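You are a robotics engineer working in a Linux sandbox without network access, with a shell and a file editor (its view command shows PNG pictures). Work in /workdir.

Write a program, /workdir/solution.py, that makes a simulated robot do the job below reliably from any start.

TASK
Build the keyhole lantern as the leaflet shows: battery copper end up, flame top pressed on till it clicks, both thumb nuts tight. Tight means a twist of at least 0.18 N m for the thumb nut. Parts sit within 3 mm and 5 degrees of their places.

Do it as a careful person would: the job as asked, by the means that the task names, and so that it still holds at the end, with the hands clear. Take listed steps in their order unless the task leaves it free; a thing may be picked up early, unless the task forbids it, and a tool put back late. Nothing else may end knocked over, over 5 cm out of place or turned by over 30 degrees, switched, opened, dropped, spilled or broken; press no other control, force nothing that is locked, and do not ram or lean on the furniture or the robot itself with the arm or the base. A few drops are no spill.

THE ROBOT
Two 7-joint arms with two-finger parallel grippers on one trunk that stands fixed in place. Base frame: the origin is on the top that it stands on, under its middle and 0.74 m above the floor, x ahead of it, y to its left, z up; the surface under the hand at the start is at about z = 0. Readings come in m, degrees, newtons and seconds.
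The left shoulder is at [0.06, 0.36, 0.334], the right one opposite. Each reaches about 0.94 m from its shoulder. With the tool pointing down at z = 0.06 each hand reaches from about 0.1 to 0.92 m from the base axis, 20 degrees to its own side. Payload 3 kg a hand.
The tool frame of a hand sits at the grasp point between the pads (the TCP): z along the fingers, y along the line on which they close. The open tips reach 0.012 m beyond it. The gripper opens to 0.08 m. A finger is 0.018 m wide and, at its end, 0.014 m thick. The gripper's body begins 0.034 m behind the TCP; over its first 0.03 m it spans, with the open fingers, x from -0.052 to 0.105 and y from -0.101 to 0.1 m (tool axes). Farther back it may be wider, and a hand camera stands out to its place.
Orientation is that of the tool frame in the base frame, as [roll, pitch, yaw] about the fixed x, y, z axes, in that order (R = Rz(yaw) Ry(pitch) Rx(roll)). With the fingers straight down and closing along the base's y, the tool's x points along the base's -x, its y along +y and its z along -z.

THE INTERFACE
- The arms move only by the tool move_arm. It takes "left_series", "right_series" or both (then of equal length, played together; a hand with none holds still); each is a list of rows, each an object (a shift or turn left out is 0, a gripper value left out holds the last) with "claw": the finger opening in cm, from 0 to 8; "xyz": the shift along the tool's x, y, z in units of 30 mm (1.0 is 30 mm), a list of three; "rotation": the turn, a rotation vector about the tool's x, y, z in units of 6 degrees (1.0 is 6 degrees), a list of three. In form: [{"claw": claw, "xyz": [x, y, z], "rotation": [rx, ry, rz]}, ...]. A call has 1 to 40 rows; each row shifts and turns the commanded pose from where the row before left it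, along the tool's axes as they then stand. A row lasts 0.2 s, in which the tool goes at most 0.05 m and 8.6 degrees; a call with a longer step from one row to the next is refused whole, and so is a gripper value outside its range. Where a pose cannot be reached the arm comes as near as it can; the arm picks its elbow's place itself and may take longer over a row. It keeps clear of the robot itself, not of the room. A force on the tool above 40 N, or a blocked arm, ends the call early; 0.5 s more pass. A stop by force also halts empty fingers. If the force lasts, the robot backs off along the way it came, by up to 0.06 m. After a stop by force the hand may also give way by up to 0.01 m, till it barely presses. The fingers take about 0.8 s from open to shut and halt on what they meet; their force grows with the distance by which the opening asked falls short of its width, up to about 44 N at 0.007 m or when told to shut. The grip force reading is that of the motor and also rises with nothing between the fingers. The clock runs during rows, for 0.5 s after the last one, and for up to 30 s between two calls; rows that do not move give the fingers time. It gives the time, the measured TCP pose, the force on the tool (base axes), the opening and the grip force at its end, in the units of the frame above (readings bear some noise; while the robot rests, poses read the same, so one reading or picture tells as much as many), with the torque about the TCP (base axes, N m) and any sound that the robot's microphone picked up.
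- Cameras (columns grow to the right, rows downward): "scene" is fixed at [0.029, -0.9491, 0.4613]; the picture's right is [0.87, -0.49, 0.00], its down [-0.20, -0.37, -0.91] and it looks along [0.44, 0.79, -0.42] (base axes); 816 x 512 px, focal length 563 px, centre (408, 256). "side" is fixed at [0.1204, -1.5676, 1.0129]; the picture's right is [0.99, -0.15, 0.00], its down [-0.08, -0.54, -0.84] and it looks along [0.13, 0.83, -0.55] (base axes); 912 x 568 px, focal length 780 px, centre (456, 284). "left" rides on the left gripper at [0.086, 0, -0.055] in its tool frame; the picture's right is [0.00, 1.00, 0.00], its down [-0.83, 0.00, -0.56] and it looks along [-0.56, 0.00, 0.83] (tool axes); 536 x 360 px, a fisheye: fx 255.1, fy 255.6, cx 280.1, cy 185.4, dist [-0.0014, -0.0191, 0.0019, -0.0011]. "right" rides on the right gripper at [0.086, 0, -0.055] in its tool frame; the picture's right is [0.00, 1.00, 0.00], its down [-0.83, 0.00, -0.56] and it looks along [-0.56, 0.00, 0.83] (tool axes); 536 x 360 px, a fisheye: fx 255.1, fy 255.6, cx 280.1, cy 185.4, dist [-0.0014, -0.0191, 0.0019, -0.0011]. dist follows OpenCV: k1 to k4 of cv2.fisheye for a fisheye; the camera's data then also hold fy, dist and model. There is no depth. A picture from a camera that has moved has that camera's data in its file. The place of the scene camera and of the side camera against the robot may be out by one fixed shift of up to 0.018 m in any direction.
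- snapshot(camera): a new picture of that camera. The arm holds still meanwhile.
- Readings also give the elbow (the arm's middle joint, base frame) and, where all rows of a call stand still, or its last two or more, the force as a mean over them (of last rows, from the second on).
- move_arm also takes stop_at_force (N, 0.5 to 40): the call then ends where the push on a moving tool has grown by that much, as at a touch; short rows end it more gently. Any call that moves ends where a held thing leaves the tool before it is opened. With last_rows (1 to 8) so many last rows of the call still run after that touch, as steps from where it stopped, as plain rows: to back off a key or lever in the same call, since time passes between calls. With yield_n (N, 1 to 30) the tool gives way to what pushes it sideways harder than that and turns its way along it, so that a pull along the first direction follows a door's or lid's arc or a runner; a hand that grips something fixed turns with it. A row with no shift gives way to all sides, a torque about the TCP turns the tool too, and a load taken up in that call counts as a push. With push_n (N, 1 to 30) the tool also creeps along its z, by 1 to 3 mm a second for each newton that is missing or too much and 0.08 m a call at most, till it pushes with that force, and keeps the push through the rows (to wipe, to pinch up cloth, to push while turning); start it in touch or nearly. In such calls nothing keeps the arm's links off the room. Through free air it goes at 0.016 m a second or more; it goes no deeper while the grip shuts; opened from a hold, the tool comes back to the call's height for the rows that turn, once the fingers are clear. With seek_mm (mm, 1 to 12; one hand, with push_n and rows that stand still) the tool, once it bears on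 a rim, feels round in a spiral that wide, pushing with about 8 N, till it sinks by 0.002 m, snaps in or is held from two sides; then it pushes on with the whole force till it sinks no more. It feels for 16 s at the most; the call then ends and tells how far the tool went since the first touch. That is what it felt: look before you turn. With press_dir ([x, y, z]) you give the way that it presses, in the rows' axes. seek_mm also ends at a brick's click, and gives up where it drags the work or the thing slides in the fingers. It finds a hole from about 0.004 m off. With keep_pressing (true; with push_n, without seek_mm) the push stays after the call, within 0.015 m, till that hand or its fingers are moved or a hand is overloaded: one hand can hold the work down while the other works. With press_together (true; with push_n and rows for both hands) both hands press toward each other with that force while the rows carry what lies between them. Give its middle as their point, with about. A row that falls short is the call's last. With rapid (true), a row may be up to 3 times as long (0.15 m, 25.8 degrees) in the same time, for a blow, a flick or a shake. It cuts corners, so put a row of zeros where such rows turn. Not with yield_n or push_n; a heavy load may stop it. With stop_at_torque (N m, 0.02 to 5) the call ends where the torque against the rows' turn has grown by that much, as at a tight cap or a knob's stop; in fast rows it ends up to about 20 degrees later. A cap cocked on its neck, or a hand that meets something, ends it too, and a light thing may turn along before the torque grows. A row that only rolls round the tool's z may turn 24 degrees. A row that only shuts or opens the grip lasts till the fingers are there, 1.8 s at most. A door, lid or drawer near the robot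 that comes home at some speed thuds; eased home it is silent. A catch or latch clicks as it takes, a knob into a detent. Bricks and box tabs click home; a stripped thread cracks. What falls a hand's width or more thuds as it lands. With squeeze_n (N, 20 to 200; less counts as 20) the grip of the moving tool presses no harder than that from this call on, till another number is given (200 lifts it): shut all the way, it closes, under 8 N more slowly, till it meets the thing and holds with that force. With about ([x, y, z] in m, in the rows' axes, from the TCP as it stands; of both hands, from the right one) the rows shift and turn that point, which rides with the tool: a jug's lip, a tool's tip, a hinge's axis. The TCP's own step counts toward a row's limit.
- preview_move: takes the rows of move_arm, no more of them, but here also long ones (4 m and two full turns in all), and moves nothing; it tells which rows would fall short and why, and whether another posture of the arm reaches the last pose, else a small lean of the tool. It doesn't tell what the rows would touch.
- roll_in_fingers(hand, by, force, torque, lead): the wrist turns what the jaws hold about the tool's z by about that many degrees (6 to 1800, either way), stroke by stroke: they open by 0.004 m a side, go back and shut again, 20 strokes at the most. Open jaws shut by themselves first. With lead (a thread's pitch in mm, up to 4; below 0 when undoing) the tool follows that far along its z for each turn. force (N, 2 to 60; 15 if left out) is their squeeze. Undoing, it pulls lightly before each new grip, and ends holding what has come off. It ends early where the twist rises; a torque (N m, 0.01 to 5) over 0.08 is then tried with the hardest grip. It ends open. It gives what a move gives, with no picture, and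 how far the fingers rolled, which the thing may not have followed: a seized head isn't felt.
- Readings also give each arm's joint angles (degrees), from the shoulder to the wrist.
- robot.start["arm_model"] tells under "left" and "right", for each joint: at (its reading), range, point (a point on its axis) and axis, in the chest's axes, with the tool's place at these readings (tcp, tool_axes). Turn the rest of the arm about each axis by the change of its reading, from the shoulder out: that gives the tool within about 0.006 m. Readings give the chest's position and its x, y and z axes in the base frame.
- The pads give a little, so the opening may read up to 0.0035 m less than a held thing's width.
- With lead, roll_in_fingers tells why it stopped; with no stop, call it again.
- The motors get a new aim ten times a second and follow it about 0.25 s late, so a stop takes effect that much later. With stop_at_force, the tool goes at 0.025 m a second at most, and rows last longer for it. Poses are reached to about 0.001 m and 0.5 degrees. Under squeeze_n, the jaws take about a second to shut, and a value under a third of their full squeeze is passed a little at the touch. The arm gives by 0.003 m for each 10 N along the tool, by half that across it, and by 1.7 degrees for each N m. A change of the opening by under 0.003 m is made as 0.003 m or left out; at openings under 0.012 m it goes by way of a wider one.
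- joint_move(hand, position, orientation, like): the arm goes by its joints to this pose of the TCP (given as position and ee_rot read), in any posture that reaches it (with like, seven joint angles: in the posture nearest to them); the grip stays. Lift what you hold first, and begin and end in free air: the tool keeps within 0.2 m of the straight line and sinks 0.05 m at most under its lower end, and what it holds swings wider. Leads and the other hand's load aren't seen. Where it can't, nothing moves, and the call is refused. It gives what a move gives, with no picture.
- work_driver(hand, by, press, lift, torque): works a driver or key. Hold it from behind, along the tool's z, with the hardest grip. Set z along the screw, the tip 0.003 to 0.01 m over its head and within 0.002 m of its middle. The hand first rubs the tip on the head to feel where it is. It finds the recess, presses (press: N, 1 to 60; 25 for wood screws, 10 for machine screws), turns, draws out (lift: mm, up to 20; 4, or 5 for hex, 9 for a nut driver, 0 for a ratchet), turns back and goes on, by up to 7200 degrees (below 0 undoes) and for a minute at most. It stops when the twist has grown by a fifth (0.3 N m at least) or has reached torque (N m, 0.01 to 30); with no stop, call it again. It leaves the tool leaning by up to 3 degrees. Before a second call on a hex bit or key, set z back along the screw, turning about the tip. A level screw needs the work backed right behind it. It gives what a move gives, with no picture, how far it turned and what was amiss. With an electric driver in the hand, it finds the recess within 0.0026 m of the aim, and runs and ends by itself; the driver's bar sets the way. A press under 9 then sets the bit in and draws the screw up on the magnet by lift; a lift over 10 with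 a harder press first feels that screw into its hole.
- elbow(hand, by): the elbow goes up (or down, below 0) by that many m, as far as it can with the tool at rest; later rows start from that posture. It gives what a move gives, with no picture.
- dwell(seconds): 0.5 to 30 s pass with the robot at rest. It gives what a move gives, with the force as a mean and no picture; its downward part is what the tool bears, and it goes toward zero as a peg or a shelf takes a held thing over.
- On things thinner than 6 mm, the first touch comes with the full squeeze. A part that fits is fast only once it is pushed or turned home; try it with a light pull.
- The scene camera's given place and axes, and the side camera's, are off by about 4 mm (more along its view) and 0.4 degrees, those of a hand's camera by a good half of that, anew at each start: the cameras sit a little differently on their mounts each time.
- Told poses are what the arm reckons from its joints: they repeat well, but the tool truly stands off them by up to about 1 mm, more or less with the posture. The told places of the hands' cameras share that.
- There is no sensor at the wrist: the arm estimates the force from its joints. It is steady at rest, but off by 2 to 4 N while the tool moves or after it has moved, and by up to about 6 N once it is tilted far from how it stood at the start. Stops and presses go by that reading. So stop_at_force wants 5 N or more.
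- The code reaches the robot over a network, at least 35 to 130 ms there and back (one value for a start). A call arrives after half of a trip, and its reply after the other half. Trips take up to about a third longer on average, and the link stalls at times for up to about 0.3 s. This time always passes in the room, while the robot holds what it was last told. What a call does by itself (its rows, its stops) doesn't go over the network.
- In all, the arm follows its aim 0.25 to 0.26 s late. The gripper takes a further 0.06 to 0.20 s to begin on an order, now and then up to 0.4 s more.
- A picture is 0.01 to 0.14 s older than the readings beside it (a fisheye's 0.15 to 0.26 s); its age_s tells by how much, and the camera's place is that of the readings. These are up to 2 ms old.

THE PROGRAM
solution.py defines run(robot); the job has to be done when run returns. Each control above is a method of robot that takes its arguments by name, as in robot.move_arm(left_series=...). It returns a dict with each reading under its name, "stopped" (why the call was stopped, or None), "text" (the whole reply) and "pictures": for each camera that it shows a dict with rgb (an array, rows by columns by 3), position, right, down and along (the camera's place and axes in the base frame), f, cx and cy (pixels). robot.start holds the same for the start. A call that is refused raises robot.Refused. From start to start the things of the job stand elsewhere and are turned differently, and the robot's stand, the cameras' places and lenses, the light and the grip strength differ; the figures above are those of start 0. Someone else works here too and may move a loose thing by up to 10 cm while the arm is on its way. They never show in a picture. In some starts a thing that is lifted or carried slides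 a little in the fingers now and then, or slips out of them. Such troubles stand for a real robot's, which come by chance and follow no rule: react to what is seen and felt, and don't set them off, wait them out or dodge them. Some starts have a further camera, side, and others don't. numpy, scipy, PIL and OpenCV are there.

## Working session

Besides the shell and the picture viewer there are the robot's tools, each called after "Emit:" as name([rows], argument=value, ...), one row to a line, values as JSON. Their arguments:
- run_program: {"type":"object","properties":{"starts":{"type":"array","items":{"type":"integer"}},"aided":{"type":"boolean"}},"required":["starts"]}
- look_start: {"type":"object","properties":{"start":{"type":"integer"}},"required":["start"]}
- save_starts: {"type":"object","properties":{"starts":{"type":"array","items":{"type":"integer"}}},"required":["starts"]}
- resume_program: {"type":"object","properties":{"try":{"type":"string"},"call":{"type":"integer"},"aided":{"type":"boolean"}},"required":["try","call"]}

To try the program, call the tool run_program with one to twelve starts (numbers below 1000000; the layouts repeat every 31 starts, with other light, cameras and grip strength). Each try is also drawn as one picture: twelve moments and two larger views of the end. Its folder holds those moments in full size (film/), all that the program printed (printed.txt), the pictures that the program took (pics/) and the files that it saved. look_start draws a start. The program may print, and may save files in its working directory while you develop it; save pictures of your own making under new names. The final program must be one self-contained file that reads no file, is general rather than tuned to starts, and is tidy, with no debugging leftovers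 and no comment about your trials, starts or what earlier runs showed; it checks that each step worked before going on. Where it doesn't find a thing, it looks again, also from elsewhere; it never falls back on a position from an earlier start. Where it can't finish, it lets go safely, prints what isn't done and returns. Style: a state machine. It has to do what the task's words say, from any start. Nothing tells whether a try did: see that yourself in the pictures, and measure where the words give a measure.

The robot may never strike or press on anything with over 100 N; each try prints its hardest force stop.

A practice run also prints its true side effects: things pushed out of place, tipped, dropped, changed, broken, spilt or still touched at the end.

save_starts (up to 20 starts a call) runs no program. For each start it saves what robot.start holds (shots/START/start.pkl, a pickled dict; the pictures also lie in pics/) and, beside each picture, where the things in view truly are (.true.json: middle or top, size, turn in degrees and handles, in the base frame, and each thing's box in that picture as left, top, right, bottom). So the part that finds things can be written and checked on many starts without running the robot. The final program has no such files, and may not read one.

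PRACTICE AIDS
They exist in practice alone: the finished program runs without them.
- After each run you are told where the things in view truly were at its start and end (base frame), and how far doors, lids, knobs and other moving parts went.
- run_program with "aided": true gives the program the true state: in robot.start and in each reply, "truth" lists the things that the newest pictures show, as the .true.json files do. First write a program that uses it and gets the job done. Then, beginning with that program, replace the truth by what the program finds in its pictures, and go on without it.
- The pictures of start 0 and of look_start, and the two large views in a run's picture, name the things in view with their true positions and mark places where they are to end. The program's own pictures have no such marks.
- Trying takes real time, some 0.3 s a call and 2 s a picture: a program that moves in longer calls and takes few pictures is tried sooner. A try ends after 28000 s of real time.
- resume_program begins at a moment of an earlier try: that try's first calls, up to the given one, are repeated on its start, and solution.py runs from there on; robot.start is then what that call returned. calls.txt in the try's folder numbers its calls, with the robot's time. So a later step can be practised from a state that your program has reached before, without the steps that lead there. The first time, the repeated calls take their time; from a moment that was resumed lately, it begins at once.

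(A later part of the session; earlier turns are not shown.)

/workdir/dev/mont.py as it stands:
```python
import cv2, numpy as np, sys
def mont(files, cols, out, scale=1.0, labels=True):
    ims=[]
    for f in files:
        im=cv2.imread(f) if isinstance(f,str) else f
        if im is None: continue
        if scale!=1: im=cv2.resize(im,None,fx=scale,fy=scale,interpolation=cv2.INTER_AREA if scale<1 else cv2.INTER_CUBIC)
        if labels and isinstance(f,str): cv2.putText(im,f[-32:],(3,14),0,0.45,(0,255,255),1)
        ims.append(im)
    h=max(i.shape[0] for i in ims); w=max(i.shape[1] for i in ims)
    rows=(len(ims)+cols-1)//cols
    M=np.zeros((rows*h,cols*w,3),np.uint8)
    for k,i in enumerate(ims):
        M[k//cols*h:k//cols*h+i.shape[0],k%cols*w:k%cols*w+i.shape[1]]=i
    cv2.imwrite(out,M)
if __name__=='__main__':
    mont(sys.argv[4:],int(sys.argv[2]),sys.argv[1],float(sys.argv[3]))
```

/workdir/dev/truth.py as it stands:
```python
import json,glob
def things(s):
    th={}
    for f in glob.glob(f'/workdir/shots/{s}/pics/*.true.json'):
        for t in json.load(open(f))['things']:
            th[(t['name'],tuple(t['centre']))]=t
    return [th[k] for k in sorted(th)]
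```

```bash
cd /workdir && cat src/70_builder.py; cat dev/dbg.py; cat dev/log.sh; ls dev runs
```

```text
# ---------------------------------------------------------------- the job

LENS = shift(0.0856, 0.0, -0.0546)
LOOKOUTS = ((0.27, 0.50, 20, -30), (0.20, 0.52, 70, -25), (0.40, 0.28, -50, -30), (0.20, 0.14, -20, -30), (0.42, 0.04, -110, -30))
NO_LOAD = np.zeros((0, 3))
FEELERS = ((0, 0), (0.01, 0), (1.3, 0), (0, 1.3), (-1.3, 0), (0, -1.3))
BRINK = 3 * MM      # how far above its fit a part gets its last look


class State(Enum):
    WITHDRAW = auto()
    SURVEY = auto()
    CHOOSE = auto()
    APPROACH = auto()
    GRASP = auto()
    CARRY = auto()
    ALIGN = auto()
    INSERT = auto()
    PRESS = auto()
    SCREW = auto()
    RELEASE = auto()
    CHECK = auto()
    RECOVER = auto()
    FINISH = auto()
    END = auto()


class Builder:
    """The state machine: each state is the method of its name, and returns the next state."""

    def __init__(self, robot):
        self.link = Link(robot)
        self.arms = [Arm(self.link, side) for side in ('left', 'right')]
        self.world = World()
        self.planner = Planner(self.world, self.arms)
        self.steps = leaflet_steps()
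        self.plan = None
        self.views = []
        self.offset = np.eye(4)
        self.tries = Counter()

    def run(self):
        state = State.WITHDRAW
        while state is not State.END:
            dbg(state.name, self.plan.part.kind.name if self.plan else '')
            try:
                state = getattr(self, state.name.lower())()
            except Trouble as trouble:
                dbg('TROUBLE', trouble)
                print(f'{state.name.lower()}: {trouble}')
                state = State.END

    # ------------------------------------------------------------ moving about

    def room(self, arm):
        other = next(other for other in self.arms if other is not arm)
        return Room(self.world, arm, other, other.joints)

    def travel(self, arm, target, posture, load=NO_LOAD):
        legs = self.room(arm).route(arm.joints, posture, np.vstack([hand_shape(round(arm.opening, 2)).hull, load]))
        for leg in legs[:-1]:
            arm.swing(arm.chain.tools(leg)[0], leg)
        arm.swing(target, posture)

    def arrive(self, arm, visit, load=NO_LOAD):
        """Goes to the visit's gate, and tells whether the arm can go on from there."""
        try:
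            self.travel(arm, visit.gate, visit.posture, load)
            if arm.can_play(visit.stages[1:]):
                return True
        except Refusal as refusal:
            dbg('   refused', refusal)
        dbg('   barred')
        arm.barred.append(visit.tool)
        return False

    def park(self, arms):
        for arm in arms:
            if distance(arm.tool, arm.berth) > 0.01:
                self.travel(arm, arm.berth, arm.berth_posture)

    # ------------------------------------------------------------ looking

    def withdraw(self):
        """Draws both hands up and away from the wall, which they may start close to."""
        for arm in self.arms:
            inward = (arm.chain.shoulder - arm.aim[:3, 3])[:2]
            back = unit(inward) * np.clip(np.linalg.norm(inward) - 0.36, 0.0, 0.3)
            arm.move(shift(*back / 3, 0.38 - arm.aim[2, 3]) @ arm.aim, shift(*back, 0.42 - arm.aim[2, 3]) @ arm.aim)
        return State.SURVEY

    def survey(self):
        views = []
        for arm in self.arms:
            self.park(other for other in self.arms if other is not arm)
            tools = np.array([shift(x, y * arm.outward, 0.41) @ hand_down(yaw * arm.outward, pitch) @ inverse(LENS)
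                              for x, y, yaw, pitch in LOOKOUTS])
            postures, reached = arm.chain.postures(tools)
            usable = reached & (self.room(arm).wide_gaps(postures, tools, hand_shape(OPEN).hull) > 0.03)
            dbg('lookouts', usable)
            own = []
            for tool, posture in zip(tools[usable], postures[usable]):
                self.travel(arm, tool, posture)
                own.append(arm.look())
            arm.camera.align(own)
            arm.camera.balance(own)
            views += own
        self.world.take_stock(views)
        dbg('stock', [(thing.kind.name, show(thing.pose)) for thing in self.world.things[1:]])
        dbg('mounts', [tw(arm.camera.mount) for arm in self.arms])
        return State.CHOOSE

    # ------------------------------------------------------------ taking a part up

    def choose(self):
        step = next((step for step in self.steps if step not in self.world.built), None)
        if step is None:
            return State.FINISH
        self.plan = self.planner.next_plan(step)
        if self.plan is None:
            raise Trouble(f'no way to bring the {step.name}')
        dbg('plan', self.plan.goal.name, self.plan.arm.side, show(self.plan.pick.tool), round(self.plan.cost, 1))
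        return State.APPROACH

    def approach(self):
        plan, arm, part = self.plan, self.plan.arm, self.plan.part
        part.pose = plan.pick.tool @ plan.grip
        self.park(other for other in self.arms if other is not arm)
        if not self.arrive(arm, plan.pick):
            return State.CHOOSE
        arm.move(plan.pick.knee, raised(plan.pick.tool, 0.05), opening=open_for(part.kind, 6))
        self.views = [arm.look()]
        self.locate(part)
        return State.GRASP

    def locate(self, part):
        before = part.pose
        fit([part], self.views, self.world.things, [resting(part, spread((3, 3, 0.7), (0.05, 0.05, 2)))], (8, 4, 2))
        score = merit(part, self.views[-1:], self.world.things)
        dbg('   located', tw(inverse(before) @ part.pose), round(score, 2), truth_of(part))
        if score < 0.25:
            raise Trouble(f'the {part.kind.name} is not where it was')

    def grasp(self):
        plan, arm, part = self.plan, self.plan.arm, self.plan.part
        arm.move(raised(part.pose @ inverse(plan.grip), 0.045))
        for height in (8 * MM, 0.0):
            if arm.feel(raised(part.pose @ inverse(plan.grip), height)):
                raise Trouble(f'the hand met something on its way to the {part.kind.name}')
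            if height:
                self.views.append(arm.look())
                self.locate(part)
        arm.grip(0)
        dbg('   width', arm.opening, arm.reading('finger_force'), arm.reading('ft_force'))
        if abs(arm.opening - part.kind.width * MM + 1.0 * MM) > 2.5 * MM:
            raise Trouble(f'the fingers did not close on the {part.kind.name}')
        miss = twist_between(np.eye(4), inverse(arm.tool) @ part.pose @ inverse(plan.grip))
        plan.grip = nudged(np.eye(4), miss * [1, 0, 1, 0, 1, 0]) @ plan.grip
        self.world.loose.remove(part)
        dbg('   gripped', np.round(miss * [1000, 1000, 1000, 57, 57, 57], 2), probe(self))
        arm.move(plan.pick.knee, plan.pick.gate)
        return State.CARRY

    # ------------------------------------------------------------ bringing it to its seat

    def carry(self):
        plan, arm = self.plan, self.plan.arm
        plan.place = placing(self.room(arm), plan.part.kind, plan.grip, plan.seat, plan.goal)
        dbg('   place', show(plan.place.tool), round(plan.place.cost, 1))
        if plan.place.cost > Planner.LIMIT:
            raise Trouble(f'no way to put the {plan.part.kind.name} down')
        if not self.arrive(arm, plan.place, transform(plan.grip, plan.part.kind.shape.hull)):
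            return State.CARRY
        self.offset = np.eye(4)
        return State.ALIGN

    def tool_at(self, height):
        """The tool pose that holds the part this high above its seat."""
        plan = self.plan
        seat = self.world.seat(plan.goal) if plan.goal in self.steps else plan.seat
        twin = min(plan.part.kind.twins(seat), key=lambda twin: angle_between(twin, plan.place.tool @ plan.grip))
        return inverse(self.offset) @ raised(twin, height) @ inverse(plan.grip)

    def sight(self):
        """Measures how the part lies in the fingers and where the hand stands against the lantern."""
        plan, arm, part, world = self.plan, self.plan.arm, self.plan.part, self.world
        view = arm.look()
        part.pose = view.tool @ plan.grip
        scene = [*world.things, part]
        slipped = copy(part)
        held = Unknown(slipped, 'pose', spread((1.5, 0.1, 1.5), (0.1, 1.0, 0.1)), inverse(plan.grip))
        fit([slipped], [view], world.things, [held], (8, 4, 2))
        before, after = (edge_support(thing, [view], world.things) for thing in (part, slipped))
        dbg('   held', np.round(held.twist * [1000, 1000, 1000, 57, 57, 57], 2), round(before, 2), round(after, 2), truth_of(part))
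        if after > before + 0.15:
            part.pose = slipped.pose
            plan.grip = inverse(view.tool) @ part.pose
        if plan.goal in self.steps:
            self.register(view, scene, [world.built[guide] for guide in plan.goal.guides])

    def register(self, view, scene, loose):
        unknowns = [Unknown(view, 'drift', spread(1.0, 0.1)), *(resting(thing, spread((0.4, 0.4, 0.2), (0.2, 0.2, 0.5))) for thing in loose)]
        told = view.pose
        fit(self.world.lantern, [view], scene, unknowns, (4, 3, 2))
        self.offset = view.pose @ inverse(told)
        dbg('   drift', np.round((self.offset @ view.tool - view.tool)[:3, 3] * 1000, 2), tw(view.drift)[3:], [np.round(u.twist * [1000, 1000, 1000, 57, 57, 57], 1) for u in unknowns[1:]])

    def align(self):
        plan, arm, goal = self.plan, self.plan.arm, self.plan.goal
        depth = goal.depth * MM
        arm.move(plan.place.knee, self.tool_at(depth + goal.hover * MM) @ shift(-goal.aside * MM))
        self.sight()
        arm.move(self.tool_at(depth + goal.hover * MM))
        met = arm.feel(self.tool_at(depth + 3 * BRINK))
        if not met and not goal.aside:
            self.sight()
        if met or arm.feel(self.tool_at(depth + BRINK)):
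            raise Trouble(f'the {plan.part.kind.name} met something above its seat')
        return State.INSERT

    def height_left(self):
        return self.plan.arm.tool[2, 3] - self.tool_at(0.0)[2, 3]

    def insert(self):
        plan, arm, goal = self.plan, self.plan.arm, self.plan.goal
        for x, y in FEELERS:
            if x or y:
                arm.move(raised(arm.aim, (goal.depth + 12) * MM - self.height_left()))
                self.sight()
                arm.feel(shift(x * MM, y * MM) @ self.tool_at(goal.depth * MM + BRINK))
            met = arm.feel(shift(x * MM, y * MM) @ self.tool_at((goal.short or -2) * MM), 8, 2 * MM if goal.depth < 30 else 4 * MM)
            dbg('   inserted', (x, y), met, round(self.height_left() * 1000, 1), arm.reading('ft_force'), tw(inverse(self.tool_at(0.0)) @ arm.tool), probe(self))
            if goal.twist:
                return State.SCREW
            if self.height_left() < (goal.short + goal.slack) * MM:
                return State.PRESS if goal.kind is FLAME and goal in self.steps else State.RELEASE
        raise Trouble(f'the {goal.name} does not go in')

    def press(self):
        arm = self.plan.arm
        reply = arm.play([arm.aim] * 10, push_n=28, press_dir=(arm.aim[:3, :3].T @ -UP).tolist())
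        dbg('   pressed', round(self.height_left() * 1000, 1), arm.reading('ft_force'), reply.get('heard'))
        arm.aim = arm.tool
        return State.RELEASE

    def screw(self):
        raise Trouble('not yet')

    def release(self):
        plan, arm = self.plan, self.plan.arm
        plan.part.pose = self.offset @ self.tool_at(0.0) @ plan.grip
        arm.grip(open_for(plan.part.kind, 4))
        arm.move(raised(arm.aim, 0.04))
        return State.CHECK

    def check(self):
        plan, arm, part, world = self.plan, self.plan.arm, self.plan.part, self.world
        view, seat = arm.look(), part.pose
        if plan.goal in self.steps:
            self.register(view, [*world.things, part], [])
            world.built[plan.goal] = part
        else:
            world.loose.append(part)
        fit([part], [view], world.things, [resting(part, spread((1, 1, 1), (0.5, 0.5, 1)))], (6, 3, 2))
        dbg('   checked', tw(inverse(seat) @ part.pose), round(merit(part, [view], world.things), 2), truth_of(part))
        arm.move(raised(arm.aim, max(plan.place.knee[2, 3] - arm.aim[2, 3], 0)), raised(plan.place.gate, max(CRUISE + 0.02 - plan.place.gate[2, 3], 0.02)))
        return State.CHOOSE

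    def finish(self):
        self.park(self.arms)
        return State.END


def run(robot):
    Builder(robot).run()


import time as _time
_LOG = {'file': None, 'link': None, 'calls': 0, 't0': _time.time()}
def show(T): return f"({T[0,3]*1000:.1f},{T[1,3]*1000:.1f},{T[2,3]*1000:.1f}) yaw {heading(T[:3,0]):.1f} lean {lean(T):.1f}"
def tw(T): t = twist_between(np.eye(4), T); return np.round(np.r_[t[:3] * 1000, np.degrees(t[3:])], 2)
np.set_printoptions(suppress=True, linewidth=200)
def dbg(*a):
    if _LOG['file'] is None: _LOG['file'] = open('log.txt', 'w')
    print(f"[{_LOG['calls']} {_LOG['link'].readings['time_s'] if _LOG['link'] else 0:.0f}s]", *a, file=_LOG['file'], flush=True)
_call = Link.call
def _counted(self, control, **kw):
    _LOG['link'] = self; _LOG['calls'] += 1
    reply = _call(self, control, **kw)
    if reply.get('stopped'): dbg('   stopped:', reply['stopped'][:110])
    extra = [l for l in reply['text'].split('\n') if control != 'snapshot' and not l.startswith(('time_s', 'left_', 'right_', 'chest', 'stop', 'left joints', 'right joints', 'every row'))]
    if extra and control != 'preview_move': dbg('   said:', control, ' | '.join(extra)[:400])
    if reply.get('truth') and control == 'snapshot': _LOG['truth'] = reply['truth']
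    return reply
Link.call = _counted

def truth_of(part):
    T = _LOG.get('truth')
    if not T: return ''
    T = T['things'] if isinstance(T, dict) and 'things' in T else T
    try:
        c = transform(part.pose, part.shape.bounds.centre)
        ts = [t for t in T if part.kind.name.split()[-1] in t['name']]
        t = min(ts, key=lambda t: np.linalg.norm(np.array(t['centre']) - c))
        return f"TRUE-est {np.round((np.array(t['centre']) - c) * 1000, 1)} yaw {t['yaw'] - heading(part.pose[:3, 0]):.1f} tilt {t['tilt']} z {t['foot_top_z']}"
    except Exception as e:
        return f'(no truth {type(e).__name__})'
def probe(b):
    view = b.plan.arm.look()
    part = Thing(b.plan.part.shape, view.tool @ b.plan.grip, b.plan.part.kind)
    t = truth_of(part)
    held = Unknown(part, 'pose', spread((1.5, 0.4, 1.0), (0.2, 1.0, 0.3)), inverse(b.plan.grip))
    fit([part], [view], b.world.things, [held], (8, 4, 2))
    return f"probe {np.round(held.twist * [1000, 1000, 1000, 57, 57, 57], 2)} {merit(part, [view], b.world.things):.2f} {t}"

import pickle as _pickle
_DUMP = {'records': [], 'pending': None, 'builder': None}
_init = Builder.__init__
def _remember(self, robot):
    _init(self, robot); _DUMP['builder'] = self
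Builder.__init__ = _remember
_look = Arm.look
def _looked(self):
    _flush()
    view = _look(self)
    _DUMP['pending'] = dict(call=_LOG['calls'], side=self.side, tool=view.tool, opening=self.opening, told=view.told, joints=self.joints, truth=_LOG.get('truth'), state=_LOG.get('state'), view=view)
    return view
Arm.look = _looked
def _flush():
    rec, b = _DUMP['pending'], _DUMP['builder']
    if rec is None: return
    _DUMP['pending'] = None
    view = rec.pop('view')
    rec.update(mount=view.camera.mount, drift=view.drift, tint=view.camera.bench_tint, things=[(id(t), t.kind.name, t.pose.copy()) for t in [b.world.bench, *b.world.things[1:]] if t])
    if b.plan: rec.update(part=(id(b.plan.part), b.plan.part.kind.name, b.plan.part.pose.copy()), grip=b.plan.grip, goal=b.plan.goal.name)
    _DUMP['records'].append(rec)
    _pickle.dump(_DUMP['records'], open('looks.pkl', 'wb'))
_call2 = Link.call
def _flushed(self, control, **kw):
    _flush()
    return _call2(self, control, **kw)
Link.call = _flushed
_dbg = dbg
def dbg(*a):
    if a and isinstance(a[0], str) and a[0] in State.__members__: _LOG['state'] = a[0]
    _dbg(*a)
#!/bin/bash
# usage: log.sh runs/NNN_startS [pattern]
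grep -v '\] search\|\] rack (\|route\|\] stock\|lookouts\|fixtures' $1/log.txt | grep -Ev '\] [A-Z]+ [a-z ]*$' | grep -E "${2:-.}" | sed 's/  */ /g; s/\[ /[/g; s/ \]/]/g' | cut -c1-${W:-220}
dev:
base_lib.py
cam0.py
dbg.py
edit.py
lib.py
log.sh
looks.py
measure.py
mont.py
old_shapes.py
t_dims.py
t_finger.py
t_held.py
t_plan.py
t_stock.py
truth.py
world.py
x_inspect.py
x_lean.py
x_prev.py
x_survey.py
x_trim.py

runs:
003_start0
004_start0
005_start0
006_start16
006_start27
007_start0
007_start1
007_start10
007_start2
007_start3
007_start4
007_start5
007_start6
007_start7
007_start8
007_start9
008_start3
009_start3
010_start3
011_start3
012_start6
013_start3
014_start3
015_start6
016_start6
017_start6
```

```bash
cd /workdir && grep -h "pressed\|heard\|leant" runs/015_start6/log.txt runs/01[0-4]*/log.txt | cut -c1-330 | head; cat dev/edit.py; head -5 runs/017_start6/calls.txt; tail -3 runs/017_start6/calls.txt; cat dev/looks.py; cat dev/lib.py
```

```text
[187 260s]    said: move_arm heard: snap
[187 260s]    pressed -4.2 [ 1.4  2.4 27.7] snap
[301 400s]    said: move_arm the left forearm leant on something, up to 12 N
[302 400s]    said: move_arm the left forearm leant on something, up to 15 N
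[303 401s]    said: move_arm the left forearm leant on something, up to 20 N
[304 402s]    said: move_arm the left forearm leant on something, up to 20 N
[305 404s]    said: move_arm the left forearm leant on something, up to 19 N
[306 405s]    said: dwell the left forearm leant on something, up to 11 N
[308 407s]    said: move_arm the left forearm leant on something, up to 11 N
[328 427s]    said: move_arm heard: snap
def sub(path, old, new, count=1):
    path='/workdir/src/'+path if '/' not in path else path
    s=open(path).read(); assert old in s, (path, old); open(path,'w').write(s.replace(old,new,count))
def between(path, first, last, new):
    """Replaces from the start of `first` up to the start of `last`."""
    path='/workdir/src/'+path if '/' not in path else path
    s=open(path).read(); a=s.index(first); b=s.index(last,a+1) if last else len(s); open(path,'w').write(s[:a]+new+s[b:])
1 2.0 s move_arm
2 4.0 s move_arm
3 6.0 s joint_move
4 8.0 s joint_move
5 10.0 s joint_move
348 436.8 s move_arm
349 437.9 s dwell
350 438.0 s snapshot
exec(open('/workdir/dev/lib.py').read())
import pickle
KIND={k.name:k for k in (BENCH,BASE,RACK,*LOOSE_KINDS)}
def load_looks(d):
    recs=pickle.load(open(f'{d}/looks.pkl','rb'))
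    fs=[f for f in sorted(glob.glob(f'{d}/pics/*t.png'),key=lambda f:int(f.split('/')[-1].split('_')[0]))]
    pos=np.array([json.load(open(f.replace('.png','.json')))['position'] for f in fs])
    cams={'left':Camera(),'right':Camera()}; k=0
    for r in recs:
        k+=1+next(i for i in range(len(fs)-k-1) if np.abs(pos[k+1+i]-r['told'][:3,3]).max()<1e-6)
        c=cams[r['side']]; c.mount=r['mount']; c.bench_tint=r['tint']
        v=View(load_pic(fs[k]),c,r['tool'],r['opening']); v.name=fs[k]; v.drift=np.eye(4); r['view']=v
        r['scene']={i:Thing(KIND[n].shape,T,KIND[n]) for i,n,T in r['things']}
        if 'part' in r:
            i,n,T=r['part']; r['held']=i not in r['scene']
            if r['held']: r['scene'][i]=Thing(KIND[n].shape,r['tool']@r['grip'],KIND[n])
            r['thing']=r['scene'][i]
    return recs,cams
def tiles(ims,cols,size):
    out=np.zeros((-(-len(ims)//cols)*size,cols*size,3),np.uint8)
    for i,im in enumerate(ims):
        im=im[:size,:size]; out[i//cols*size:i//cols*size+im.shape[0],i%cols*size:i%cols*size+im.shape[1]]=im
    cv2.imwrite('/tmp/o.png',out)
def crop(r,size=400,margin=15,things=None,dots=True,gain=1.0):
    v=r['view']; th=things or [r['thing']]
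    keep=v.rgb; v.rgb=np.clip(keep*gain,0,255)
    if dots: im=overlay(v,th,list(r['scene'].values()),crop=margin,size=size)
    else: im=overlay(v,[Thing(Shape(*t.shape.solids),t.pose) for t in th],[],crop=margin,size=size)
    v.rgb=keep
    cv2.putText(im,f"{r['call']} {r['state']}",(4,14),0,0.5,(0,255,255)); return im
def refit(items,builder,dims,free,freedom=spread((1.5,1.5,0.6),(0.15,0.15,0.7)),rounds=(4,3,2,2,2),sigma=1.5):
    """items: (thing, view, scene); every item has a pose of its own."""
    dims=dict(dims); d0=dict(dims)
    items=[(copy(t),v,[o for o in sc if o is not t]) for t,v,sc in items]
    us=[resting(t,freedom) for t,_,_ in items]
    for reach in rounds:
        for inner in range(2):
            sh=builder(**dims); alt=[builder(**{**dims,k:dims[k]+1e-4}) for k in free]
            S=np.eye(len(free))/sigma**2; b=-np.array([dims[k]-d0[k] for k in free])/sigma**2; parts=[]
            for (th,v,sc),u in zip(items,us):
                th.shape=sh; t=Trace(th,v,sc,reach)
                if not len(t): continue
                width=reach*0.5; m,tr=t.misses(width); w=tr/(1+(m/(0.6*width))**2)**2
                eye=transform(inverse(th.pose),v.pose[:3,3]); g=t.leverage(th.pose)[:,:3]; o=sh.outline(eye)
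                B=np.array([(((a.outline(eye)-o)[t.shown,:3]*g).sum(1)/1e-4 if len(a.outline(eye))==len(o) else 0*g[:,0]) for a in alt]).T
                A=u.leverage(t); K=np.diag(u.spread**-2.)
                Haa=A.T@(A*w[:,None])+K; Hab=A.T@(B*w[:,None]); ba=A.T@(w*m)-K@u.twist
                S+=B.T@(B*w[:,None])-Hab.T@np.linalg.solve(Haa,Hab); b+=B.T@(w*m)-Hab.T@np.linalg.solve(Haa,ba); parts.append((u,Haa,Hab,ba))
            step=np.linalg.solve(S,b)
            for u,Haa,Hab,ba in parts: u.move(np.linalg.solve(Haa,ba-Hab@step))
            for k,s in zip(free,step): dims[k]+=s
    sh=builder(**dims)
    for t,_,_ in items: t.shape=sh
    print(' '.join(f'{k}={dims[k]:.2f}({s:.2f})' for k,s in zip(free,np.sqrt(np.diag(np.linalg.inv(S))))),'| support',np.mean([edge_support(t,[v],sc) for t,v,sc in items]).round(2),'n',len(items),'dz',np.mean([u.twist[2]*1000 for u in us]).round(2))
    return dims,items
def items_of(recs,name,near=0.2,upright=True):
    out=[]
    for r in recs:
        for t in r['scene'].values():
            c=transform(t.pose,t.shape.bounds.centre)
            if t.kind.name==name and np.linalg.norm(c-r['view'].pose[:3,3])<near and r['view'].sees(t.points(),list(r['scene'].values()),own=t).mean()>0.15:
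                t=r['scene'][next(k for k,o in r['scene'].items() if o is t)]
                if upright: t.pose=shift(*t.pose[:3,3])@turn('z',heading(t.pose[:3,0]))
                out.append((t,r['view'],list(r['scene'].values())))
    return out
def show_items(items,size=320,margin=8,gain=1.3):
    ims=[]
    for t,v,sc in items:
        keep=v.rgb; v.rgb=np.clip(keep*gain,0,255); ims.append(overlay(v,[t],sc,crop=margin,size=size)); v.rgb=keep
    return ims
import glob, json, re, sys, os, time
_src=''.join(open(f).read() for f in sorted(glob.glob('/workdir/src/*.py')))
open('/tmp/_all.py','w').write(_src)
exec(compile(_src,'/tmp/_all.py','exec'))
sys.path.insert(0,'/workdir/dev')
VERBOSE=[True]
def dbg(*a):
    if VERBOSE[0]: print(*a)
from mont import mont
from truth import things as true_things
_M=pose((0.0856,0,-0.0546),Rotation.from_matrix(np.array([[0,1,0],[-0.8266,0,-0.5628],[-0.5628,0,0.8266]]).T).as_matrix())
def load_pic(path):
    pic=json.load(open(path.replace('.png','.json'))); pic['rgb']=cv2.imread(path)[:,:,::-1].copy(); return pic
def load_view(path,camera,opening=0.08):
    pic=load_pic(path)
    tool=None
    if pic.get('model'):
        axes=np.array([pic['right'],pic['down'],pic['along']]).T
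        tool=pose(pic['position'],Rotation.from_matrix(axes).as_matrix())@inverse(_M)
    v=View(pic,camera,tool,opening); v.name=path; return v
def overlay(view,things,scene,zoom=3,crop=None,size=None):
    im=view.rgb[:,:,::-1].astype(np.uint8)
    trs=[t for th in things if len(t:=Trace(th,view,scene,2))]
    x0,y0,x1,y1=0,0,im.shape[1],im.shape[0]
    if crop is not None:
        P=view.project(np.vstack([th.points() for th in things]))
        x0,y0=np.clip(P.min(0)-crop,0,[x1-10,y1-10]).astype(int); x1,y1=np.clip(P.max(0)+crop,[x0+10,y0+10],[x1,y1]).astype(int)
    if size: zoom=size/max(x1-x0,y1-y0)
    im=cv2.resize(im[y0:y1,x0:x1],None,fx=zoom,fy=zoom,interpolation=cv2.INTER_CUBIC)
    for t in trs:
        m,w=t.misses(1.0)
        for p,mm,ww in zip(t.pixels,m,w):
            q=((p-[x0,y0]+0.5)*zoom-0.5)
            cv2.circle(im,(int(q[0]*16),int(q[1]*16)),16,(255,255,0) if ww>0.3 and abs(mm)<0.8 else (255,0,255),-1,cv2.LINE_AA,4)
    return im
def fit_dims(things,builder,dims,free,views,scene,unknowns,rounds=(4,3,2,2,2),sigma=2.0):
    dims=dict(dims); d0=dict(dims)
    stiff=np.concatenate([u.spread for u in unknowns]+[np.full(len(free),sigma)])**-2.
    for reach in rounds:
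        sh=builder(**dims)
        for t in things: t.shape=sh
        trs=[t for th in things for v in views if len(t:=Trace(th,v,scene,reach))]
        alt=[builder(**{**dims,k:dims[k]+1e-4}) for k in free]
        L=[]
        for t in trs:
            eye=transform(inverse(t.thing.pose),t.view.pose[:3,3]); g=t.leverage(t.thing.pose)[:,:3]
            o=sh.outline(eye)
            cols=[(((a.outline(eye)-o)[t.shown,:3]*g).sum(1)/1e-4 if len(a.outline(eye))==len(o) else 0*g[:,0]) for a in alt]
            L.append(np.hstack([u.leverage(t) for u in unknowns]+[np.array(cols).T.reshape(len(t),-1)]))
        L=np.vstack(L); width=reach*0.5
        m,tr=np.hstack([t.misses(width) for t in trs]); step=np.zeros(L.shape[1])
        tw=np.concatenate([u.twist for u in unknowns]+[[dims[k]-d0[k] for k in free]])
        for _ in range(5):
            w=tr/(1+((m-L@step)/(0.6*width))**2)**2
            H=L.T@(L*w[:,None])+np.diag(stiff); step=np.linalg.solve(H,L.T@(w*m)-stiff*tw)
        for i,u in enumerate(unknowns): u.move(step[6*i:6*i+6])
        for k,s in zip(free,step[6*len(unknowns):]): dims[k]+=s
    sd=np.sqrt(np.diag(np.linalg.inv(H)))[6*len(unknowns):]
    sh=builder(**dims)
    for t in things: t.shape=sh
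    print({k:f'{dims[k]:.2f}+-{s:.2f}' for k,s in zip(free,sd)})
    return dims
def show(T): return f"({T[0,3]*1000:.1f},{T[1,3]*1000:.1f},{T[2,3]*1000:.1f}) yaw {heading(T[:3,0]):.2f} lean {lean(T):.2f}"
def tw(T): t=twist_between(np.eye(4),T); return np.round(np.r_[t[:3]*1000,np.degrees(t[3:])],2)
np.set_printoptions(suppress=True,linewidth=200)
```

```bash
cd /workdir && grep -l "328 427s" runs/*/log.txt; grep -h -B3 -A3 "328 427s.*snap" runs/*/log.txt | cut -c1-200; W=170 bash dev/log.sh runs/015_start6 'inserted|checked|pressed' | head -40; tail -3 runs/017_start6/log.txt | cut -c1-100
```

```text
runs/011_start3/log.txt
[324 421s] INSERT flame top
[327 425s]    inserted False -1.6 [ 1.7 -0.1  0.3] [-0.48 -0.26  1.55  0.02 -0.26  0.24] probe [ 0.54  0.07 -0.02  0.01 -0.16 -0.  ] 0.55 TRUE-est [-1.2  1.4  3. ] yaw 78.8 tilt 0 z [0.065, 0.105]
[327 425s] PRESS flame top
[328 427s]    said: move_arm heard: snap
[328 427s]    pressed -4.1 [ 0.5  1.6 28.6] {'stopped': None, 'time_s': 427.4, 'chest position': [-0.0002, 0.0001, 0.3341], 'chest axes': [[1.0, 0.0, 0.0003], [0.0, 1.0, 0.0001], [-0.0003, -0.0001, 1.
[328 427s] RELEASE flame top
[330 430s] CHECK flame top
[332 431s]    drift [-0.74 -0.6  -0.78] [0.04 0.02 0.04] []
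[75 128s] inserted (0, 0) True 0.1 [0.6 -0.3 -1.7] [0.74 -0.02 -0.07 0.2 -0.14 0.08] probe [-0.51 0.01 -0.11 -0.08 0.15 0.] 0.83 TRUE-est [0. 0.4 0.1] yaw 142.6 tilt 0 z 
[79 132s] checked [-0.37 -0.18 0.28 -0.02 -0.14 0.] 0.86 TRUE-est [0.5 0.6 0.1] yaw 142.6 tilt 0 z [0.018, 0.033]
[112 171s] inserted (0, 0) True 1.4 [-0.6 2.3 1.8] [-1.32 -0.39 -1.07 -0.35 1.12 0.16] probe [0.94 0.17 -0.34 0.02 -1.32 -0.01] 0.79 TRUE-est [0.1 -1.3 -0.8] yaw -91.3 ti
[116 175s] checked [0.41 0.08 0.63 0.02 0.07 -0.] 0.78 TRUE-est [0.8 -0.6 -0.5] yaw -91.4 tilt 0 z [0.022, 0.064]
[149 214s] inserted (0, 0) False 0.4 [0.6 1.2 4.5] [0.51 -0.2 -0.36 -0.04 0.44 -0.09] probe [0.01 0.28 -0.09 -0. -0.13 0.] 0.24 TRUE-est [-0.3 0.1 -0.7] yaw -77.5 tilt 0 
[153 218s] checked [-0.17 0.11 -0.09 0.01 -0.02 -0.] 0.71 TRUE-est [0.8 -0.4 -0.2] yaw -77.4 tilt 0 z [0.026, 0.077]
[186 257s] inserted (0, 0) False 0.1 [0.9 -0.3 4.] [-0.14 -0.2 -0.06 -0.03 -0.4 -0.24] probe [-0.42 0.07 -0.12 0.03 0.04 0.] 0.75 TRUE-est [-0.4 0.8 0.9] yaw 124.3 tilt 0
[187 260s] pressed -4.2 [1.4 2.4 27.7] snap
[191 264s] checked [0.81 0.31 -0.08 0.03 -0.02 0.] 0.73 TRUE-est [0.9 0.2 -0.] yaw 124.6 tilt 0 z [0.064, 0.104]
[228 312s] inserted (0, 0) True 5.9 [-0.9 -0.4 0.1] [-0.01 0.13 -5.93 -0.11 -0.17 0.31] probe [0.03 0.28 -0.06 -0.09 0.07 -0.] 0.74 TRUE-est [0. 0.1 -0.5] yaw -270.1 tilt
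[237 319s] inserted (0.01, 0) True 5.8 [-0.7 0.3 0.9] [0.07 -0.22 -5.83 -0.1 -0.16 -0.3] probe [-0.2 0.48 0.13 -0.11 0.02 -0.] 0.74 TRUE-est [-0.2 0. -0.4] yaw -269.7 til
[246 327s] inserted (1.3, 0) True 1.1 [-1.5 -0.4 1.] [0.64 -1.41 -1.15 -0.16 0.05 0.31] probe [0.52 0.36 0.06 -0.08 0.13 -0.] 0.73 TRUE-est [0.2 0.1 -0.9] yaw -270.2 tilt
[250 330s] checked [-0.39 -0.82 0.97 0.02 0.17 -0.] 0.76 TRUE-est [1.3 0.1 -0.9] yaw -270.4 tilt 0 z [0.028, 0.126]
[288 379s] inserted (0, 0) False -0.7 [1.3 1.1 2.3] [-1.22 -0.04 0.76 -0.13 0.25 0.16] probe [0.02 0.03 0.06 0.06 0.94 -0.12] 0.62 TRUE-est [-1.2 -0. 1.2] yaw 180.2 tilt 
[292 383s] checked [0.41 -0.3 -0.17 -0.05 0.36 -0.07] 0.85 TRUE-est [-0.6 0.3 0.7] yaw 180.1 tilt 0 z [0.0, 0.054]
[325 422s] inserted (0, 0) False 0.5 [-0.6 1.1 3.9] [0.67 -0.24 -0.49 0.02 -0.06 0.04] probe [-0.4 0.01 0.01 -0.01 -0.27 -0.02] 0.78 TRUE-est [0.2 -0.4 -0.2] yaw -0.4 til
[329 425s] checked [-0.08 0.33 -0.32 -0.19 -0.02 -0.3] 0.76 TRUE-est [1.8 -0.2 0.2] yaw -0.1 tilt 0 z [0.008, 0.152]
[366 475s] inserted (0, 0) False -0.7 [-0.6 0. 3.6] [-0.41 0.15 0.7 -0.15 -0.04 0.16] probe [-1.08 0.02 -0.09 0.11 0.47 0.01] 0.50 TRUE-est [-0.5 -0.6 0.9] yaw -0.3 tilt 
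[370 479s] checked [-0.3 0.23 -0.41 -0. -0.11 0.19] 0.46 TRUE-est [0.5 -0.1 0.3] yaw -0.6 tilt 0 z [0.008, 0.152]
[406 524s] inserted (0, 0) False -0.1 [0. 2. 3.6] [-0.28 0.3 0.09 0.1 0.12 -0.31] probe [-1.12 -0.19 0.28 -0.04 0.38 0.01] 0.67 TRUE-est [-0.3 -0.5 0.1] yaw 0.2 tilt 0 z 
[410 527s] checked [0.12 0.54 -0.26 -0.03 -0.02 0.23] 0.7 TRUE-est [0.3 -0.5 0.2] yaw 0.4 tilt 0 z [0.008, 0.152]
[443 568s] inserted (0, 0) False -0.1 [1.4 1.4 4.2] [-0.12 -0.67 0.1 -0.24 -0.15 0.1] probe [-0.43 -0.01 0.19 0.03 0.39 0.01] 0.67 TRUE-est [-0.7 0.3 -0.] yaw -0.3 tilt 1
[447 572s] checked [0.32 -0.33 -0.14 -0.1 -0. 0.13] 0.63 TRUE-est [0.9 -0.4 0.] yaw -0.5 tilt 0 z [0.008, 0.152]
[484 619s] inserted (0, 0) True 126.9 [-0.1 0. -0.1] [0.61 -0.44 -126.92 0.17 -0.04 0.13] probe [0.05 0.51 0.96 -0.16 0.37 0.29] 0.59 TRUE-est [0.1 -5.6 1.8] yaw -180.2 t
[493 626s] inserted (0.01, 0) True 126.5 [-0.8 0.1 -0.4] [0.02 -0.64 -126.47 -0.1 0.13 0.01] probe [0.49 0.27 0.08 0.06 0.23 0.15] 0.44 TRUE-est [-0.5 -11.3 1.1] yaw -180
[502 634s] inserted (1.3, 0) True 123.6 [-1.2 -0.5 0.] [-1.27 -1.94 -123.58 -0.11 0.12 0.16] probe [0.79 0.24 -0.08 0.16 0.36 0.07] 0.37 TRUE-est [-0.3 -15.7 3.1] yaw -17
[511 641s] inserted (0, 1.3) True 120.2 [-1.5 0.5 0.5] [-2.53 -0.91 -120.23 -0.01 0.44 -0.4] probe [0.66 0.07 -0.12 0.16 0.31 -0.02] 0.28 TRUE-est [0.3 -20.8 4.7] yaw -18
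[520 649s] inserted (-1.3, 0) True 122.0 [-0.7 -0.3 -1.2] [-1.18 1.15 -122.04 -0.11 0.12 0.07] probe [0.75 -0.27 -0.04 0.08 0.15 -0.1] 0.15 TRUE-est [0.8 -24.4 6.9] yaw -
[529 656s] inserted (0, -1.3) True 122.4 [-1.8 -1.2 -0.6] [-0.25 -0.83 -122.42 -0.12 0.13 0.06] probe [0.7 -0.14 -0.09 0.1 0.19 -0.06] 0.17 TRUE-est [1.2 -23.5 6.6] yaw -
[348 437s]    stopped: stopped in row 4 (right hand): the force on the tool changed by as much as wa
[350 438s]    inserted (0, -1.3) True 17.9 [-0.8  0.4 -0.8] [ -0.26  -1.67 -17.88  -0.25   0.16  -0.
[350 438s] TROUBLE the post 2 does not go in
```

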